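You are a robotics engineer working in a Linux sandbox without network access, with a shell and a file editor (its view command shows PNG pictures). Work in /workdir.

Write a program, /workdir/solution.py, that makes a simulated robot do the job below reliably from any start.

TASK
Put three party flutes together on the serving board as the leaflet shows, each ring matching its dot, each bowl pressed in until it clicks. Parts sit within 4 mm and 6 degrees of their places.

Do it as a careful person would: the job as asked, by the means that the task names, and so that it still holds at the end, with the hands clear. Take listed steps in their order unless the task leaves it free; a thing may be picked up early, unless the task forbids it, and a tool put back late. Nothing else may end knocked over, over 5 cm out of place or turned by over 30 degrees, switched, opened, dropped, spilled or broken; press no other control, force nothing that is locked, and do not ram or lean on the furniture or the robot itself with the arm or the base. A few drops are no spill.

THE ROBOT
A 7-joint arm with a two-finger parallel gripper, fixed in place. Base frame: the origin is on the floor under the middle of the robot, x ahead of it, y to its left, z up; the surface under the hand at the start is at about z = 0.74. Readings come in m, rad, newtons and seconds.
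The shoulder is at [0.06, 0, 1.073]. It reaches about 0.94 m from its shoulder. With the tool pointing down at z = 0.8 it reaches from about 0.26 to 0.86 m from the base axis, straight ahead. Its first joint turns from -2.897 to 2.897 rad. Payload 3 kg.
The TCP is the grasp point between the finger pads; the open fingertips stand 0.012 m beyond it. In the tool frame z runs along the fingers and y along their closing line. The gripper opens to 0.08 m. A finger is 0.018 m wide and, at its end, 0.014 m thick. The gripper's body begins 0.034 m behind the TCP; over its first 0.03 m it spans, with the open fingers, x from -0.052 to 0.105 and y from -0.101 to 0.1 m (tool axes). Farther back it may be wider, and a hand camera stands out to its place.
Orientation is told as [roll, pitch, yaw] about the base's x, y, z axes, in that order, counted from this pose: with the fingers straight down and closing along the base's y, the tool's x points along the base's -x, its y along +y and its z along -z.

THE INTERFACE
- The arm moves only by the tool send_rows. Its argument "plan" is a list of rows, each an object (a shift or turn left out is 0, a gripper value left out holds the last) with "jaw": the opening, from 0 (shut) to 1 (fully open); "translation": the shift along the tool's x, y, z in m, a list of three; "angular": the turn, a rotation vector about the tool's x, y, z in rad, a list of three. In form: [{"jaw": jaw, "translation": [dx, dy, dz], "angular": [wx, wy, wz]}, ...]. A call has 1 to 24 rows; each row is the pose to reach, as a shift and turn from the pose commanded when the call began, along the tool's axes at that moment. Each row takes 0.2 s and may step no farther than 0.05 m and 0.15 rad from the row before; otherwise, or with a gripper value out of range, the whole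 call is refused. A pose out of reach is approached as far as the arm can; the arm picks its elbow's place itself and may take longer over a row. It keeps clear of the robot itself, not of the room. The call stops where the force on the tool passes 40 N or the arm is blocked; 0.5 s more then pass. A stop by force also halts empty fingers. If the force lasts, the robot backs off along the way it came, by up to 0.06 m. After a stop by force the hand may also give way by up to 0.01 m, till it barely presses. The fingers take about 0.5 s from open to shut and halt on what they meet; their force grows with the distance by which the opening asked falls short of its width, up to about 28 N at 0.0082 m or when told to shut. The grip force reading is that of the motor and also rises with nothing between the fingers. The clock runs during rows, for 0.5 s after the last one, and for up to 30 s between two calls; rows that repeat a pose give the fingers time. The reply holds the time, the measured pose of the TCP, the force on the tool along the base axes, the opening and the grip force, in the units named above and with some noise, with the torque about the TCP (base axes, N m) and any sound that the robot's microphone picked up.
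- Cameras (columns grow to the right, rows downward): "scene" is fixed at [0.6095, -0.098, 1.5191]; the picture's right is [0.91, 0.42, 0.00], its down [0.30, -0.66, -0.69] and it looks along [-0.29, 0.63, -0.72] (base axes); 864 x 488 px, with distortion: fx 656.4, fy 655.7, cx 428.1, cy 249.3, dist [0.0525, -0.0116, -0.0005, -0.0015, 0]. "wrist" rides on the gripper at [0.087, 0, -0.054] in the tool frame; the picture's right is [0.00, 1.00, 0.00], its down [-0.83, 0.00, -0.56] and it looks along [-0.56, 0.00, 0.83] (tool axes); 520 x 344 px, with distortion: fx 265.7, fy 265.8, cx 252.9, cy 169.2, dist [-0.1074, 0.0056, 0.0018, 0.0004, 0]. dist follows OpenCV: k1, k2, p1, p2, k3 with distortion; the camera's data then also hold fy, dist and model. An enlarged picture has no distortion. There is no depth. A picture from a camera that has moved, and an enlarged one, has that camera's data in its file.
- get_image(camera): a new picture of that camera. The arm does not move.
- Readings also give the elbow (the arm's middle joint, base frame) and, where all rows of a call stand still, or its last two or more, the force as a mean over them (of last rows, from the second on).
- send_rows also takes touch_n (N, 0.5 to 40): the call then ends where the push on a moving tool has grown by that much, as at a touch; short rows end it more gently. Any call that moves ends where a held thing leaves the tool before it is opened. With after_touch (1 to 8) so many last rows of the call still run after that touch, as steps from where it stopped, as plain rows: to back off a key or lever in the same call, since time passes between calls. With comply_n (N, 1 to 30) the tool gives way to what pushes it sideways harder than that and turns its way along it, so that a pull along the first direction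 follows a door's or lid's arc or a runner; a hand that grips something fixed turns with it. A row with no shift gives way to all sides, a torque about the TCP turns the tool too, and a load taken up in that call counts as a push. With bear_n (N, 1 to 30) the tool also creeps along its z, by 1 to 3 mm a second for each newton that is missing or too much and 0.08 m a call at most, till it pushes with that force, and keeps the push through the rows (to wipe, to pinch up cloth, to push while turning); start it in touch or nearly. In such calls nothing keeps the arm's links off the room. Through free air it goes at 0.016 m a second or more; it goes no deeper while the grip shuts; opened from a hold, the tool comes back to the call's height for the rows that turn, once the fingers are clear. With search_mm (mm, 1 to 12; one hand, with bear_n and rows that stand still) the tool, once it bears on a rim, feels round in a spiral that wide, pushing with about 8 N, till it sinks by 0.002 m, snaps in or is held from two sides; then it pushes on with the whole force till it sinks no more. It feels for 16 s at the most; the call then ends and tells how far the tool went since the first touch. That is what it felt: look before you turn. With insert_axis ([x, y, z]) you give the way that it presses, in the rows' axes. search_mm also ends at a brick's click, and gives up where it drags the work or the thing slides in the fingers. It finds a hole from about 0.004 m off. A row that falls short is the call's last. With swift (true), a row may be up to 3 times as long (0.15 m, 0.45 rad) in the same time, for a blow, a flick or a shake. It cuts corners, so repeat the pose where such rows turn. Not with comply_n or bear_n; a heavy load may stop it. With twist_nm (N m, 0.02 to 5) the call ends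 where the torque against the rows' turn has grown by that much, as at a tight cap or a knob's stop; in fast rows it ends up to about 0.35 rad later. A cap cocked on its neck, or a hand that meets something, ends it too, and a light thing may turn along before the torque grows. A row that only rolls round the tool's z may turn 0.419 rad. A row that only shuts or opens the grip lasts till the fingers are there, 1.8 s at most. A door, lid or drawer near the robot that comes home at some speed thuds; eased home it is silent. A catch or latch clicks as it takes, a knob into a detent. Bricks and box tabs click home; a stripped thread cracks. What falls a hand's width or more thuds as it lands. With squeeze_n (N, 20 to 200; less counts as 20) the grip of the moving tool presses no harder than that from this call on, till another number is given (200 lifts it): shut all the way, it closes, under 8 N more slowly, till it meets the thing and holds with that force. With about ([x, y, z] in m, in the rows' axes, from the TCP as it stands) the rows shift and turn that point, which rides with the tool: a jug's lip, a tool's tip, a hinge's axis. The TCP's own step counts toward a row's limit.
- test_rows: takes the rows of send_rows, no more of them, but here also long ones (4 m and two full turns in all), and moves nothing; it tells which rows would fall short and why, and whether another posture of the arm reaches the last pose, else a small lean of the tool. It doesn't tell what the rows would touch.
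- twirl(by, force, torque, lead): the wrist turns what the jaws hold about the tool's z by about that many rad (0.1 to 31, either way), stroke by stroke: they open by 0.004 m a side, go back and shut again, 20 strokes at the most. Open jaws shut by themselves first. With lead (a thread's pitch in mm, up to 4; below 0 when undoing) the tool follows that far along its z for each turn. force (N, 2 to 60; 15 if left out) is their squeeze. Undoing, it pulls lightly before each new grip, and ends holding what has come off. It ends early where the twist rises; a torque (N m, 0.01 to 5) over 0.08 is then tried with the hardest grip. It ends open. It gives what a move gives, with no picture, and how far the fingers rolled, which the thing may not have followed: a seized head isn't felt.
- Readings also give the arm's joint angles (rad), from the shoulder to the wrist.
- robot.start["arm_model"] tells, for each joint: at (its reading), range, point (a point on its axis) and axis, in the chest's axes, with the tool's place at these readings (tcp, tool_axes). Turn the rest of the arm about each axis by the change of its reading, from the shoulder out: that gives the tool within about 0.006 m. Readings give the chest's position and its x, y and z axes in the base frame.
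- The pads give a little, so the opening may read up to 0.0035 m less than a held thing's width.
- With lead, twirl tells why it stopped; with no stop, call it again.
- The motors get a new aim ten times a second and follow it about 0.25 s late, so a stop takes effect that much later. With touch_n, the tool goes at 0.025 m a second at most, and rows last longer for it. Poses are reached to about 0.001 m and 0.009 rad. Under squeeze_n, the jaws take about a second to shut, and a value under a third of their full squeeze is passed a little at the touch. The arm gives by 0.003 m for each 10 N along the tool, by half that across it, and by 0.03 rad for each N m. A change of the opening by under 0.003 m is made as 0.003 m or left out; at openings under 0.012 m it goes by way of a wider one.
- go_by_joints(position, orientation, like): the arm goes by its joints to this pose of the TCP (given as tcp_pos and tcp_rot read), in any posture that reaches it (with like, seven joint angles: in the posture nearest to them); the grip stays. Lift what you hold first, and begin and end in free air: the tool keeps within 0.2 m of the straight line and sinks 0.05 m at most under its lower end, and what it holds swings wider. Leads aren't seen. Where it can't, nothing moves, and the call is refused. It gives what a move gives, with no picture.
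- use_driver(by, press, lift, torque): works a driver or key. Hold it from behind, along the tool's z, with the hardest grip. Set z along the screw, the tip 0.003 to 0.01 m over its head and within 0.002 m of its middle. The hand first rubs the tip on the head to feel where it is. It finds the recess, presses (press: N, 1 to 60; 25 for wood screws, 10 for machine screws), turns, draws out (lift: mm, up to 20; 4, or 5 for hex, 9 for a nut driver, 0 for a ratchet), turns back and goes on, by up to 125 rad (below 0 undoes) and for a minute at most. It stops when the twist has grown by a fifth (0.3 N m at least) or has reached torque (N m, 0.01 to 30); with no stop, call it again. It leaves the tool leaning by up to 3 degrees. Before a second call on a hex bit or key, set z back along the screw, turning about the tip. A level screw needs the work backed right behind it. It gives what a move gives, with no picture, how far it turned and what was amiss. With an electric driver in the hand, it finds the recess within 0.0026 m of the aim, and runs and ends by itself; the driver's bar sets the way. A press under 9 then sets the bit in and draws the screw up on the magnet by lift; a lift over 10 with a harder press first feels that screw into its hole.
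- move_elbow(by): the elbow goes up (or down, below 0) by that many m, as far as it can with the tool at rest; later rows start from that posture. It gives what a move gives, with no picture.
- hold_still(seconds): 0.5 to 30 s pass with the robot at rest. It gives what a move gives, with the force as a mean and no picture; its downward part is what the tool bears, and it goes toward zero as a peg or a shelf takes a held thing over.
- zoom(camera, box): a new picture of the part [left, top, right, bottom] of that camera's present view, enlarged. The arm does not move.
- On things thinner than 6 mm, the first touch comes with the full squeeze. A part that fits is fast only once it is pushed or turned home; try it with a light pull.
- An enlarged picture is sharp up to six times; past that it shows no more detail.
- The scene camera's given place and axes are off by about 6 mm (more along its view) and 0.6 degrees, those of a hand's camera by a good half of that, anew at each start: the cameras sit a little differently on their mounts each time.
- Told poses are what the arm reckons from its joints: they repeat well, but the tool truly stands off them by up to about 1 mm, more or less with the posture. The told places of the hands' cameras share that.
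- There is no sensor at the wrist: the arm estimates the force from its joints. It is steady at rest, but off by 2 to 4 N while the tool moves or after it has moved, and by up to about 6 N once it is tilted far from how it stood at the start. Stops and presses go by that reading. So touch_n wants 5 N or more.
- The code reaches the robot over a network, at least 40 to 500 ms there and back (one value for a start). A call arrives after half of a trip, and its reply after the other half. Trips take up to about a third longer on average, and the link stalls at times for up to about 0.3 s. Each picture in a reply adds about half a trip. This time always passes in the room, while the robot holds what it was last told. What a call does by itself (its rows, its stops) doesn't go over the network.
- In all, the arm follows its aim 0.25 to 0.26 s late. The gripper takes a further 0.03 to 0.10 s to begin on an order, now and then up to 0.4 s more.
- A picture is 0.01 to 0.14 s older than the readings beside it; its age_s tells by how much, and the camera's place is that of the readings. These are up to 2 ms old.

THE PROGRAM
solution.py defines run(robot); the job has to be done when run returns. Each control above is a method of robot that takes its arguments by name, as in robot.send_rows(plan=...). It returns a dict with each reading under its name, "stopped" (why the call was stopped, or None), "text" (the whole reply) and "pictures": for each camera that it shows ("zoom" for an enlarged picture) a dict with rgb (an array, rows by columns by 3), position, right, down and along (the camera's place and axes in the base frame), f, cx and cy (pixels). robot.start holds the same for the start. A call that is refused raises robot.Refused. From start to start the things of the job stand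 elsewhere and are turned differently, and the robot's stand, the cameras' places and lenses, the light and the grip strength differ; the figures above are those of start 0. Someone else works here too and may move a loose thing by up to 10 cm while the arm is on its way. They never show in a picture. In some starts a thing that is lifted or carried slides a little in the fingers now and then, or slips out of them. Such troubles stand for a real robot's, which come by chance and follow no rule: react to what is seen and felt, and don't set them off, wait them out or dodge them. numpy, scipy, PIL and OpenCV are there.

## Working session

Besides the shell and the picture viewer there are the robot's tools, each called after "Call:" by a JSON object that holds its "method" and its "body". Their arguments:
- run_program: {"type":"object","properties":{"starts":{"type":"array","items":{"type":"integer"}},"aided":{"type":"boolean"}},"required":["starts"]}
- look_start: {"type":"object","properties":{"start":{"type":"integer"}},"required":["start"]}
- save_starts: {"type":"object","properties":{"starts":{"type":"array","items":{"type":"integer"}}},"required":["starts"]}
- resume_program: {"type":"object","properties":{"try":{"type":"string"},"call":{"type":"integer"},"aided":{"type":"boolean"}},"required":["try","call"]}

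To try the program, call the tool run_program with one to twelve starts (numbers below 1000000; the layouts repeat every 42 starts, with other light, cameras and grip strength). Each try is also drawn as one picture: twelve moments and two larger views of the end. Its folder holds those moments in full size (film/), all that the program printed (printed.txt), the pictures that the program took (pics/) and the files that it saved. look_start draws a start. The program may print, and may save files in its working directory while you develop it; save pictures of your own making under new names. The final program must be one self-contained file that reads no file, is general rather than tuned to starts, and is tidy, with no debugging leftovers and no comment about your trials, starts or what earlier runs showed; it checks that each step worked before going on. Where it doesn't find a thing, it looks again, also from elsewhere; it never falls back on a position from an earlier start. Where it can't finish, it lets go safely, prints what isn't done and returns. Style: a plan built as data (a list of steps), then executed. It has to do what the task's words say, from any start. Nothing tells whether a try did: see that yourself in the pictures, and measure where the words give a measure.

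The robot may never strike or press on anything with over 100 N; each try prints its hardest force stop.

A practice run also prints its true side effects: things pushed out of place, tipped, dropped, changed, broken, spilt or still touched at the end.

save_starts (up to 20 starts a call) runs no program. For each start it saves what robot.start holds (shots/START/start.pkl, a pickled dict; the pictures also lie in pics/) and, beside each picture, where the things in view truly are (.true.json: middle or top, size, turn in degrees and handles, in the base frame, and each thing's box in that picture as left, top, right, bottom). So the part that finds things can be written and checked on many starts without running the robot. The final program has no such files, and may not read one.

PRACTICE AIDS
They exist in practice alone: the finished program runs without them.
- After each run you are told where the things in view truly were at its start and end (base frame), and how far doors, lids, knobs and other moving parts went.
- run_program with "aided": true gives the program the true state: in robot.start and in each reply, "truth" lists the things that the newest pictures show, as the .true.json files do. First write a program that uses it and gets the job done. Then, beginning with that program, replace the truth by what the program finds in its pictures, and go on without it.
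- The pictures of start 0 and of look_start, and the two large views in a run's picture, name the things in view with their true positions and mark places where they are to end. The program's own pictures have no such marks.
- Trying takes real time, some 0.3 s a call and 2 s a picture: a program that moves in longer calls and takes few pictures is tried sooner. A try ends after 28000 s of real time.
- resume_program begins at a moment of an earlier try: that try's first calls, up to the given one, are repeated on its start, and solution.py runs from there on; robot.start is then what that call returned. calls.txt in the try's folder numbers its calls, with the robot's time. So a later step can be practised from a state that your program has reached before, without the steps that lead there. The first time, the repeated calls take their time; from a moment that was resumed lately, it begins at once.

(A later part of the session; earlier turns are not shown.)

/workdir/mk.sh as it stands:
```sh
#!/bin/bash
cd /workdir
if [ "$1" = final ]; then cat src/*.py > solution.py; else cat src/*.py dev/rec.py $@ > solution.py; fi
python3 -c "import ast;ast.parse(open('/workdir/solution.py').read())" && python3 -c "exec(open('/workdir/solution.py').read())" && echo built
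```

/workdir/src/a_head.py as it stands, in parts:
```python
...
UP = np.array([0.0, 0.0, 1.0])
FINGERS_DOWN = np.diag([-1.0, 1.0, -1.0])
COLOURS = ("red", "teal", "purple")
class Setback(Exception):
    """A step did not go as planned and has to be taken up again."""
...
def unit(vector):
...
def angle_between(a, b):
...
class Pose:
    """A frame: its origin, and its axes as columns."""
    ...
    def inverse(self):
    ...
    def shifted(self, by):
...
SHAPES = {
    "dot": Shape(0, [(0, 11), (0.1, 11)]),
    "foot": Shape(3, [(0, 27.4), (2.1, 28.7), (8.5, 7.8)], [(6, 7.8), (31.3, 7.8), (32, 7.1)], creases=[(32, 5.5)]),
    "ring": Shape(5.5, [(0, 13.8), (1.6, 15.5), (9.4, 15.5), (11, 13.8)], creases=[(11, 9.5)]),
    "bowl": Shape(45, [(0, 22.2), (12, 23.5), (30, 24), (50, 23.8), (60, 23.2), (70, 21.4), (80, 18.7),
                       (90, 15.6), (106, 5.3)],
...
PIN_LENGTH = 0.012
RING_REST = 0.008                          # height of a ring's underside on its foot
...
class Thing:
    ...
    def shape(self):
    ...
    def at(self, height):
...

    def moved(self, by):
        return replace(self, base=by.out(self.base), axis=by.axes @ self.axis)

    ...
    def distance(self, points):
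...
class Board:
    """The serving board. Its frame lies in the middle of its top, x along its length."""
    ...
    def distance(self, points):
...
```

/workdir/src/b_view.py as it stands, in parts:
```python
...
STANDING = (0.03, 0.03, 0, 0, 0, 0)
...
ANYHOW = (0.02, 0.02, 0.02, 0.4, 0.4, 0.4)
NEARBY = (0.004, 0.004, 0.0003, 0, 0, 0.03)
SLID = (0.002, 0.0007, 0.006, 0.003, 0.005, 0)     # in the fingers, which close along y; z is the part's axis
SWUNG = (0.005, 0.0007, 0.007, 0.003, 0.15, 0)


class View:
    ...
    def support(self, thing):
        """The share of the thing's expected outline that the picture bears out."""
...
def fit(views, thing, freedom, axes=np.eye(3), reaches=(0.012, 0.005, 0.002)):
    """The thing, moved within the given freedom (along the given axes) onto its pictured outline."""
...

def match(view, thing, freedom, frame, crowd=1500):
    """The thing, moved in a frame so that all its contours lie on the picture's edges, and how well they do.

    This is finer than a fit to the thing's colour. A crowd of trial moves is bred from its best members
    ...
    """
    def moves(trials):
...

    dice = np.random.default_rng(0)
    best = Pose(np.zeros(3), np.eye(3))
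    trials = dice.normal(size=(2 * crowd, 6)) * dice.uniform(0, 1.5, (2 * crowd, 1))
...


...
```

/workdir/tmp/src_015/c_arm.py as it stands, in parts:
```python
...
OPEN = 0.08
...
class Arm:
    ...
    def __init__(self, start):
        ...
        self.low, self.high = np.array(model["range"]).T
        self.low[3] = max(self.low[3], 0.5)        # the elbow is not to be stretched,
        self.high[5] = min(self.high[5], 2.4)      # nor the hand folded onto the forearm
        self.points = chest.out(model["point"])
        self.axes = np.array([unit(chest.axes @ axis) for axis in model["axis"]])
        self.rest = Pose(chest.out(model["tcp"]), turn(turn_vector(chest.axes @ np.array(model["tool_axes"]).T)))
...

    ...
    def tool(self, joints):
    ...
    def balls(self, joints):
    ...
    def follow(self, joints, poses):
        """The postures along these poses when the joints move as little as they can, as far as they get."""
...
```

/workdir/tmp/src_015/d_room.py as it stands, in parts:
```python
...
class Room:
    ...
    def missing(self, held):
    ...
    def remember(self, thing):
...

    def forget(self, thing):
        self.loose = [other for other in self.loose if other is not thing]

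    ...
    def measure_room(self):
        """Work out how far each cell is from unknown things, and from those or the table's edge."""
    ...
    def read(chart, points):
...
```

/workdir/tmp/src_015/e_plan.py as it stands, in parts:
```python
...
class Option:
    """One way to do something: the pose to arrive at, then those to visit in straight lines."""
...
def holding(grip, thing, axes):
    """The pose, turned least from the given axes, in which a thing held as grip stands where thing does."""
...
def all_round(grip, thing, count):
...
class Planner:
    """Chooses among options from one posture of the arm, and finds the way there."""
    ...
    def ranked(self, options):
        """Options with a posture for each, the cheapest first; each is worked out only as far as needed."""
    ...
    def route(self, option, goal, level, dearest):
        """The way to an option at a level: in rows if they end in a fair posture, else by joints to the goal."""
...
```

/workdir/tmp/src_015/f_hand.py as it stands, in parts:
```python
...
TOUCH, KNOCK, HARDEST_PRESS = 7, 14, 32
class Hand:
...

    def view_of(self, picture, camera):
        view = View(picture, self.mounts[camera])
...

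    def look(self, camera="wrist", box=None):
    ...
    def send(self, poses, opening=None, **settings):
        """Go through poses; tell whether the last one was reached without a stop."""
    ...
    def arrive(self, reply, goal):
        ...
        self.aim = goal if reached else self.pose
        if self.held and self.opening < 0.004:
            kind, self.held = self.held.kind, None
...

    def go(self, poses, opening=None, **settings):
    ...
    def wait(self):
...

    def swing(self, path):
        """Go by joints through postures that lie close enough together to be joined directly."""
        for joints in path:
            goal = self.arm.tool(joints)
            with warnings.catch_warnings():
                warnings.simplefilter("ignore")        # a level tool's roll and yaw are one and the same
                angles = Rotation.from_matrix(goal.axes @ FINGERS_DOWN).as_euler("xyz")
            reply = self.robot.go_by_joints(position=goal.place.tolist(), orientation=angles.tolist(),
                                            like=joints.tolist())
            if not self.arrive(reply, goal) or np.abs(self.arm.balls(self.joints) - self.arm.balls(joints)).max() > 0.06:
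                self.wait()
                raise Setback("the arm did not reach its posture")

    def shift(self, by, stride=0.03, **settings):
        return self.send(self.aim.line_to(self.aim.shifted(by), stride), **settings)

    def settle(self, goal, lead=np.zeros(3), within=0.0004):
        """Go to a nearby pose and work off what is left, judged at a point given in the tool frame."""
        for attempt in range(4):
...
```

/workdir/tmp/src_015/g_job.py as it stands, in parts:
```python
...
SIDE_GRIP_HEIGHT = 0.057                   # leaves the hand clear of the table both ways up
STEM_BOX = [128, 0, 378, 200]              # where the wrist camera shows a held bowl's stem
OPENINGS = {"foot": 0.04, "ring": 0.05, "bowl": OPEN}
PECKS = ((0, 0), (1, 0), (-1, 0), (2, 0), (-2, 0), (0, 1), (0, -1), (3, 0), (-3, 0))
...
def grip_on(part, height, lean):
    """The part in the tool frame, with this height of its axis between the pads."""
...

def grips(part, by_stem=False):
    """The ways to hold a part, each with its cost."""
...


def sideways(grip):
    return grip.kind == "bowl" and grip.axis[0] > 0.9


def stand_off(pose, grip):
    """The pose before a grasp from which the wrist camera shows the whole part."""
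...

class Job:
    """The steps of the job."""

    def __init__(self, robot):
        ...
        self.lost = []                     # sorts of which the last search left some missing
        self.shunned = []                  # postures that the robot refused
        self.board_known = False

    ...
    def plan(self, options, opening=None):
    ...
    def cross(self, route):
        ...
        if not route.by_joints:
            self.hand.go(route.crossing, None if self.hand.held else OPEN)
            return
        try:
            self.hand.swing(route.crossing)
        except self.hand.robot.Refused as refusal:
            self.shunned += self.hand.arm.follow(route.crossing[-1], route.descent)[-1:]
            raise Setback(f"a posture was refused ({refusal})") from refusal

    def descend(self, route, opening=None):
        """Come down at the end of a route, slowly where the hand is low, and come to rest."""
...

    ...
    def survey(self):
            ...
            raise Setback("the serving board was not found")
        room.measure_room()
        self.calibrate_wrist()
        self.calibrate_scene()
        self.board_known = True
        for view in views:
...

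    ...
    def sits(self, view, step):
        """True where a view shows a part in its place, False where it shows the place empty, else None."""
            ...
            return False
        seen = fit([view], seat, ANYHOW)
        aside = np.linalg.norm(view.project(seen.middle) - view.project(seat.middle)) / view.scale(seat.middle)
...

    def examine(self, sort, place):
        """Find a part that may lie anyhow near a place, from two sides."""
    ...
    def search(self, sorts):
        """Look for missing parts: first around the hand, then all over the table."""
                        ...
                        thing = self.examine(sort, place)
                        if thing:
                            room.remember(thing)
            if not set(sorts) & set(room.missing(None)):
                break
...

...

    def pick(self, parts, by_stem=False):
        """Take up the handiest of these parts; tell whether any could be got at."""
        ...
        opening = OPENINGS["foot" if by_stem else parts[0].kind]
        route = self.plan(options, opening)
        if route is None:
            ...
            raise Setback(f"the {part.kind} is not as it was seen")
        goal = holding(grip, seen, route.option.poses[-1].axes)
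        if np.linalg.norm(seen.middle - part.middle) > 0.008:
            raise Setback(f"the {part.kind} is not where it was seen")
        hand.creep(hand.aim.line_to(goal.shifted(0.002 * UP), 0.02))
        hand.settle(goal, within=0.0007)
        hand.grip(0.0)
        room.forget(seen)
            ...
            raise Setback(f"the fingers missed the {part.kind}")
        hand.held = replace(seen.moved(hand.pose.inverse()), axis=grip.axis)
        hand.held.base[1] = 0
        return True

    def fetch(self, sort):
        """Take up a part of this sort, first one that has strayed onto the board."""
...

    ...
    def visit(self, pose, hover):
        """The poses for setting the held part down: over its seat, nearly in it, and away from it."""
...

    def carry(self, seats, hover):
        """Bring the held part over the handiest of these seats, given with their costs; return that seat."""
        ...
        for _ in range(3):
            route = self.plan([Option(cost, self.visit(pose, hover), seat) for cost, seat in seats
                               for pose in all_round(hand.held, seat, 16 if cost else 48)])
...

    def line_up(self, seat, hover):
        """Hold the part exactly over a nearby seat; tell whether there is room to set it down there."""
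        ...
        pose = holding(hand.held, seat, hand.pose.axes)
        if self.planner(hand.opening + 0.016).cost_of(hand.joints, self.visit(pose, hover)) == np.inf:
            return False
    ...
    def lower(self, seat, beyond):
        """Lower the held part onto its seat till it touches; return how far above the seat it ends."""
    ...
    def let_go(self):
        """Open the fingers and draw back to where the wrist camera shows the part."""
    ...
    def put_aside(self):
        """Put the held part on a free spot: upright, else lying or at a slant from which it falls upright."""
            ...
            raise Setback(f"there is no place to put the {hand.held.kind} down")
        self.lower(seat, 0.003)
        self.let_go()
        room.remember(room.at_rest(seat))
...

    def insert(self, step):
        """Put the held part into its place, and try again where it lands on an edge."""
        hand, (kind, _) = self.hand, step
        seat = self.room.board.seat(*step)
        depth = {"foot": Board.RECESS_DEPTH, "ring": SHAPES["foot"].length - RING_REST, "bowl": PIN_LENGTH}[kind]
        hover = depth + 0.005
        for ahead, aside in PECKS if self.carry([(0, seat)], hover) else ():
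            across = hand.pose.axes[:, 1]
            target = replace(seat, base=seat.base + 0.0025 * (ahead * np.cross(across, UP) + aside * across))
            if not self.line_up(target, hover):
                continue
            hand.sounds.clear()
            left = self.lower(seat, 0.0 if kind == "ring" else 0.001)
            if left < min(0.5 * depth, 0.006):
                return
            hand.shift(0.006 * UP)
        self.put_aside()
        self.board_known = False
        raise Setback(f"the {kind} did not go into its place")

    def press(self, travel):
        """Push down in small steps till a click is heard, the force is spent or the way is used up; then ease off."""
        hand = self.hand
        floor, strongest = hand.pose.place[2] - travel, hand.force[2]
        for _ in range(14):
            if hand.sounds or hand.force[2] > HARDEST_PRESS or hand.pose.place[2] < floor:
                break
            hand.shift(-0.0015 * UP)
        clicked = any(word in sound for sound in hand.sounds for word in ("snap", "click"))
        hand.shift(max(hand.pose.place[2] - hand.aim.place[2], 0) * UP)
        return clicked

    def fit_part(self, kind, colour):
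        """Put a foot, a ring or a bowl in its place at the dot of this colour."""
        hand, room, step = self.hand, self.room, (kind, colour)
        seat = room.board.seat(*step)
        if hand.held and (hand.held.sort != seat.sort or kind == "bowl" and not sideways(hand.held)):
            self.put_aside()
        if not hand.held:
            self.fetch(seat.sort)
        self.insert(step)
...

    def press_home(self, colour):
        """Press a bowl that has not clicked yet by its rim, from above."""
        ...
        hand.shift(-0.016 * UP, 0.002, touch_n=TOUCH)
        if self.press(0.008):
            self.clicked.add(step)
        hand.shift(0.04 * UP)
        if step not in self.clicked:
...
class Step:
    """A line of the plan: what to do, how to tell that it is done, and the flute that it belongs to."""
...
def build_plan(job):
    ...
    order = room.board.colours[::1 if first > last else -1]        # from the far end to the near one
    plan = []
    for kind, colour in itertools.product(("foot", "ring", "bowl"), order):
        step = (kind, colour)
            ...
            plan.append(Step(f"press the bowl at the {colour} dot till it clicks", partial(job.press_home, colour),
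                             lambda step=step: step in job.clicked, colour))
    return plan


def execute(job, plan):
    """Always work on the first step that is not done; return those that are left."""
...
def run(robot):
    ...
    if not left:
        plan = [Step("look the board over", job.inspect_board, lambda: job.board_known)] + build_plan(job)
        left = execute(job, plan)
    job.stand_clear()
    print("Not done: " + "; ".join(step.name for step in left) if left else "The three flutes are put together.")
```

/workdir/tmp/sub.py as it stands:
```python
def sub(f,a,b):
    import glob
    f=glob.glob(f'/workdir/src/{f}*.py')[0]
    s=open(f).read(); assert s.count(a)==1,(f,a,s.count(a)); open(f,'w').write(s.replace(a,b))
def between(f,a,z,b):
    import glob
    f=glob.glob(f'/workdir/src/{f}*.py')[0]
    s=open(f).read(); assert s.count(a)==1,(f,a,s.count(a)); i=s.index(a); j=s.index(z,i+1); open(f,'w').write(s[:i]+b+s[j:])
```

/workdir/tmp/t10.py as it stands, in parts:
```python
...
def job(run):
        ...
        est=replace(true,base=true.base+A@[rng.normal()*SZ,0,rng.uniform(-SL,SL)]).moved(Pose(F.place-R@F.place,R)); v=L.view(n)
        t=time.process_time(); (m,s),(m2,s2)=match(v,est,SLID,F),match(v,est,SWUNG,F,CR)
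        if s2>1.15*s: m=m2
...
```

```bash
cd /workdir && cat > tmp/e1.py <<'E'
exec(open('tmp/sub.py').read())
sub('b_','''SLID = (0.002, 0.0007, 0.006, 0.003, 0.005, 0)     # in the fingers, which close along y; z is the part's axis
SWUNG = (0.005, 0.0007, 0.007, 0.003, 0.15, 0)
''','''SEATED = (0.002, 0.002, 0.002, 0.04, 0.04, 0)
# The same in the fingers, which close along y; z is the part's axis.
SLID = {"foot": (0.0003, 0.0007, 0.006, 0.003, 0.005, 0), "ring": (0.0006, 0.0007, 0.006, 0.003, 0.005, 0),
        "bowl": (0.002, 0.0007, 0.006, 0.003, 0.005, 0)}
SWUNG = (0.004, 0.0007, 0.007, 0.003, 0.15, 0)
''')
sub('c_','''        self.low[3] = max(self.low[3], 0.5)        # the elbow is not to be stretched,
        self.high[5] = min(self.high[5], 2.4)      # nor the hand folded onto the forearm
''','''        self.low[3] = max(self.low[3], 0.5)        # the elbow is not to be stretched,
        self.low[5] = max(self.low[5], -0.15)      # nor the wrist bent backwards,
        self.high[5] = min(self.high[5], 2.4)      # nor the hand folded onto the forearm
''')
sub('f_','''        if self.held and self.opening < 0.004:''','''        if self.held and (self.opening < 0.004 or "left the tool" in str(reply["stopped"])):''')
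between('f_','    def swing(self','    def shift(','''    def swing(self, path):
        """Go by joints through postures that lie close together; tell whether each was reached."""
        for joints in path:
            goal = self.arm.tool(joints)
            with warnings.catch_warnings():
                warnings.simplefilter("ignore")        # a level tool's roll and yaw are one and the same
                angles = Rotation.from_matrix(goal.axes @ FINGERS_DOWN).as_euler("xyz")
            try:
                reached = self.arrive(self.robot.go_by_joints(
                    position=goal.place.tolist(), orientation=angles.tolist(), like=joints.tolist()), goal)
            except self.robot.Refused:
                reached = self.send([goal])
            if not reached or np.abs(self.arm.balls(self.joints) - self.arm.balls(joints)).max() > 0.06:
                self.wait()
                return False
        return True

''')
between('g_','STEM_BOX =','TRIES =','''PECKS = 0.001 * np.array([(0, 0), (2.5, 0), (-2.5, 0), (1.2, 2.2), (-1.2, -2.2), (1.2, -2.2), (-1.2, 2.2),
                          (5, 0), (-5, 0)])        # where to feel for a hole: ahead and aside
''')
between('g_','def grips(','def sideways','''def grips(part, makeshift):
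    """The ways to hold a part, each with its cost. A makeshift grip only serves to put a bowl elsewhere."""
    leans = (0, 0.25, -0.25, 0.5, -0.45, 0.8, 1.05)
    if part.kind == "foot":
        return [(abs(lean), grip_on(part, 0.023, lean)) for lean in leans]
    if part.kind == "ring":
        return [(abs(lean), grip_on(part, 0.002 + 0.01 * np.cos(lean) + 0.009 * abs(np.sin(lean)), lean))
                for lean in leans]
    if not makeshift:
        return [(0.0, grip_on(part, SIDE_GRIP_HEIGHT, np.pi / 2))]
    if part.standing:
        return [(abs(lean), grip_on(part, 0.138, lean)) for lean in leans]
    return [(abs(lean), grip_on(part, height, np.pi / 2 + lean))
            for height in (0.03, 0.07, 0.118) for lean in (0, 0.4, -0.4, 0.7, -0.7)]


def opening_for(grip):
    by_stem = grip.kind == "foot" or np.linalg.norm(grip.base) > 0.1
    return 0.04 if by_stem else 0.05 if grip.kind == "ring" else OPEN


''')
sub('g_','''    return grip.kind == "bowl" and grip.axis[0] > 0.9
''','''    return grip.kind == "bowl" and grip.axis[0] > 0.95 and abs(grip.base[0] + SIDE_GRIP_HEIGHT) < 0.025
''')
sub('g_','''        self.shunned = []                  # postures that the robot refused
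''','''        self.shunned = []                  # postures that the arm failed to reach
        self.inspected = None              # what stood on the board when it was last looked over
''')
between('g_','''            self.hand.go(route.crossing, None''','    def descend','''            self.hand.go(route.crossing, None if self.hand.held else OPEN)
        elif not self.hand.swing(route.crossing):
            self.shunned = self.shunned[-2:] + self.hand.arm.follow(route.crossing[-1], route.descent)[-1:]
            raise Setback("the arm did not reach its posture")

''')
sub('g_','''            room.measure_room()
            self.board_known = True
            return
''','''            room.measure_room()
            self.board_known, self.inspected = True, set(room.seated)
            return
''')
between('g_','''        seen = fit([view], seat, ANYHOW)''','    def examine','''        seen = fit([view], seat, STANDING) if seat.kind == "ring" else match(view, seat, SEATED)[0]
        return True if seen.agrees_with(seat) and view.support(seen) > 0.3 else None

''')
sub('a_','''    def moved(self, by):
''','''    def agrees_with(self, other):
        return (self.sort == other.sort and np.linalg.norm(self.middle - other.middle) < 0.004
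                and angle_between(self.axis, other.axis) < 0.08)

    def moved(self, by):
''')
sub('b_','def match(view, thing, freedom, frame, crowd=1500):','def match(view, thing, freedom, frame=None, crowd=1500):')
sub('b_','''    dice = np.random.default_rng(0)
''','''    frame, dice = frame or Pose(thing.middle, np.eye(3)), np.random.default_rng(0)
''')
sub('g_','''                        if thing:
                            room.remember(thing)
''','''                        if thing:
                            room.enter(thing)
''')
sub('d_','''    def forget(self, thing):''','''    def enter(self, thing):
        """Note a part that was searched for: it may be in its place after all."""
        steps = {(thing.kind, colour) for colour in COLOURS if thing.agrees_with(self.board.seat(thing.kind, colour))}
        self.seated |= steps
        if not steps:
            self.remember(thing)

    def forget(self, thing):''')
between('g_','    def pick(self','        route = self.plan(options, opening)','''    def fitness(self, grip, seat):
        """What it will cost to put a part that is held like this onto its seat."""
        planner = Planner(self.hand.arm, self.room, self.hand.joints, 2 * SPARE + thickness(grip), grip)
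        options = [Option(0.0, visit(grip, pose, 0.02)) for pose in all_round(grip, seat, 16)]
        return next((min(cost, 6) for cost, _, _ in planner.ranked(options)), 6)

    def pick(self, parts, ways):
        """Take up the handiest of these parts in one of these ways; tell whether any could be got at."""
        hand, room = self.hand, self.room
        options = [Option(cost + 0.4 * (1 + pose.axes[2, 2]), [stand_off(pose, grip), pose], part, grip)
                   for part in parts for cost, grip in ways
                   for pose in all_round(grip, part, 48 if sideways(grip) else 24)]
        opening = max(opening_for(grip) for _, grip in ways)
''')
sub('g_','2 * SPARE + thickness(grip)','opening_for(grip) - 0.005')
sub('g_','''        goal = holding(grip, seen, route.option.poses[-1].axes)
        if np.linalg.norm(seen.middle - part.middle) > 0.008:
            raise Setback(f"the {part.kind} is not where it was seen")
''','''        if np.linalg.norm(seen.middle - part.middle) > 0.008:
            raise Setback(f"the {part.kind} is not where it was seen")
        part, _ = match(view, seen, NEARBY)
        goal = holding(grip, part, route.option.poses[-1].axes)
''')
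sub('g_','''        hand.held = replace(seen.moved(hand.pose.inverse()), axis=grip.axis)
        hand.held.base[1] = 0
''','''        hand.hold(part)
''')
sub('f_','''    def view_of(self''','''    def hold(self, part):
        """Note where a part is in the fingers, which keep it midway between them."""
        held = part.moved(self.pose.inverse())
        self.held = replace(held, base=held.base * [1, 0, 1], axis=unit(held.axis * [1, 0, 1]))

    def view_of(self''')
between('g_','    def fetch(self','    def carry(self','''    def fetch(self, seat):
        """Take up a part for this seat, first one that has strayed onto the board."""
        room = self.room
        if room.missing(None) not in ([], self.lost) or not room.parts(seat.sort):
            seated = set(room.seated)
            self.search(room.missing(None))
            self.lost = room.missing(None)
            if room.seated != seated:
                raise Setback("a part has turned up in its place")
        parts = room.parts(seat.sort)
        parts = [part for part in parts if room.board.distance(part.base) < 0.005 or not part.standing] or parts
        if not parts:
            self.board_known = False
            raise Setback(f"no {seat.colour} {seat.kind} was found")
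        ways = grips(seat, makeshift=False)
        if self.pick(parts, [(cost + (len(ways) > 1 and self.fitness(grip, seat)), grip) for cost, grip in ways]):
            return
        for bowl in sorted(room.parts(("bowl", "pink")),
                           key=lambda bowl: min(np.linalg.norm(bowl.base - part.base) for part in parts)):
            for _, ways in itertools.groupby(grips(bowl, makeshift=True), lambda way: opening_for(way[1])):
                if self.pick([bowl], list(ways)):
                    self.put_aside()
                    raise Setback(f"a bowl had to be moved to get at the {seat.kind}")
        for part in parts:
            room.forget(part)
        room.mistaken += parts
        raise Setback(f"the {seat.kind} cannot be got at")

    def check_grip(self):
        """See how the part sits in the fingers now: it may have slid along, or even swung round."""
        hand = self.hand
        view, load, across = hand.look(), hand.load, hand.pose.axes[:, 1]
        frame = Pose(hand.pose.place, np.column_stack([np.cross(across, load.axis), across, load.axis]))
        (slid, fair), (swung, better) = (match(view, load, freedom, frame) for freedom in (SLID[load.kind], SWUNG))
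        hand.hold(swung if better > 1.18 * fair else slid)

''')
sub('g_','''class Job:
''','''def visit(grip, pose, hover):
    """The poses for setting a part down: over its seat, nearly in it, and away from it."""
    level = sideways(grip)
    away = [pose.shifted(rise * UP - 0.06 * pose.axes[:, 2]) for rise in ((0.01, 0.1) if level else (0,))]
    return [pose.shifted((hover + 0.012) * UP), pose.shifted((0.002 if level else 0) * UP)] + away


class Job:
''')
sub('g_','Option(cost, self.visit(pose, hover), seat)','Option(cost, visit(hand.held, pose, hover), seat)')
sub('g_','self.visit(pose, hover)) == np.inf','visit(hand.held, pose, hover)) == np.inf')
sub('g_','''        self.lower(seat, 0.003)
''','''        self.lower(seat, 0.012)
''')
between('g_','    def insert(self','    def press_home','''    def insert(self, step):
        """Put the held part into its place, and try again close by where it lands on an edge."""
        hand, (kind, _) = self.hand, step
        seat = self.room.board.seat(*step)
        depth = {"foot": Board.RECESS_DEPTH, "ring": SHAPES["foot"].length - RING_REST, "bowl": PIN_LENGTH}[kind]
        hover = depth + 0.005
        for count, (ahead, aside) in enumerate(PECKS if self.carry([(0, seat)], hover) else ()):
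            across = hand.pose.axes[:, 1]
            target = replace(seat, base=seat.base + ahead * np.cross(across, UP) + aside * across)
            if count and not self.line_up(target, hover):
                continue
            hand.sounds.clear()
            if self.lower(seat, 0.0 if kind == "ring" else 0.001) > min(0.5 * depth, 0.006):
                hand.shift(0.006 * UP)
            elif kind != "bowl" or self.press_in(step):
                return
            else:
                hand.shift(hover * UP)
                break
        self.put_aside()
        self.board_known = False
        raise Setback(f"the {kind} did not go into its place")

    def press(self, step, travel):
        """Push down in small steps till a click is heard, then ease off; return the greatest force."""
        hand = self.hand
        floor, forces = hand.pose.place[2] - travel, [hand.force[2]]
        while not hand.sounds and forces[-1] < HARDEST_PRESS and hand.pose.place[2] > floor and len(forces) < 15:
            hand.shift(-0.0015 * UP)
            forces.append(hand.force[2])
        if any(word in sound for sound in hand.sounds for word in ("snap", "click")):
            self.clicked.add(step)
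        hand.shift(max(hand.pose.place[2] - hand.aim.place[2], 0) * UP)
        return max(forces)

    def press_in(self, step):
        """Press the held bowl in; tell whether it clicked, or at least stands in the foot and may be let go."""
        hand, seat = self.hand, self.room.board.seat(*step)
        force = self.press(step, hand.load.base[2] - seat.base[2] + 0.002)
        if step in self.clicked:
            return True
        self.check_grip()
        aside = hand.load.at(seat.shape.length) - seat.at(seat.shape.length)
        return force > KNOCK and np.linalg.norm(aside[:2]) < 0.006

    def fit_part(self, kind, colour):
        """Put a foot, a ring or a bowl in its place at the dot of this colour."""
        hand, room, step = self.hand, self.room, (kind, colour)
        seat = room.board.seat(*step)
        if hand.held and (hand.held.sort != seat.sort or kind == "bowl" and not sideways(hand.held)):
            self.put_aside()
        if not hand.held:
            self.fetch(seat)
        self.insert(step)
        room.seated.add(step)
        self.let_go()
        if not self.sits(hand.look(), step):
            room.seated.discard(step)
            self.board_known = False
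            raise Setback(f"the {kind} was not seen in its place")

''')
sub('g_','''        if self.press(0.008):
            self.clicked.add(step)
''','''        self.press(step, 0.008)
''')
sub('g_','''                             lambda step=step: step in job.clicked, colour))
    return plan
''','''                             lambda step=step: step in job.clicked, colour))
    return plan + [Step("look the flutes over", job.inspect_board, lambda: job.inspected == room.seated)]
''')
sub('g_','''    plan = []
''','''    plan = [Step("look the board over", job.inspect_board, lambda: job.board_known)]
''')
sub('g_','''        plan = [Step("look the board over", job.inspect_board, lambda: job.board_known)] + build_plan(job)
        left = execute(job, plan)
''','''        left = execute(job, build_plan(job))
''')
E
python3 tmp/e1.py && ./mk.sh && grep -h "left the tool" runs/01[45]*/trace.txt | head -3; OMP_NUM_THREADS=1; sed -i 's/est,SLID,F/est,SLID[est.kind],F/' tmp/t10.py; python3 tmp/t10.py x "CR=1500" | grep held
```

```text
built
      #140 stop=stopped in row 15: the held thing left the tool; the commanded pose is now the measured one heard=None F=[0.8, -0.9, 0.5]
      #80 stop=stopped in row 2: the held thing left the tool; the commanded pose is now the measured one heard=None F=[-0.5, -0.1, -0.5]
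      #119 stop=stopped in row 3: the held thing left the tool; the commanded pose is now the measured one heard=thud F=[-0.3, 1.5, 1.8]
('held', 'bowl') 30 mean [-0.49 -0.03 -0.35] std [0.9  0.48 0.6 ] max [2.1 1.3 2. ] score [2.1   2.645 3.52 ] ratio [0.95  1.025 1.053 1.13 ] (0.48840413699999985,)
('held', 'foot') 18 mean [-0.47  0.18 -0.02] std [1.06 0.31 0.92] max [2.1 1.  1.9] score [4.77 5.56 6.42] ratio [1.01  1.16  1.246 1.28 ] (0.4244882259999998,)
('held', 'ring') 18 mean [-0.06  0.13  0.01] std [0.13 0.32 0.67] max [0.4 0.7 1.1] score [3.13  4.915 5.84 ] ratio [1.    1.015 1.04  1.05 ] (0.6222700379999999,)
```

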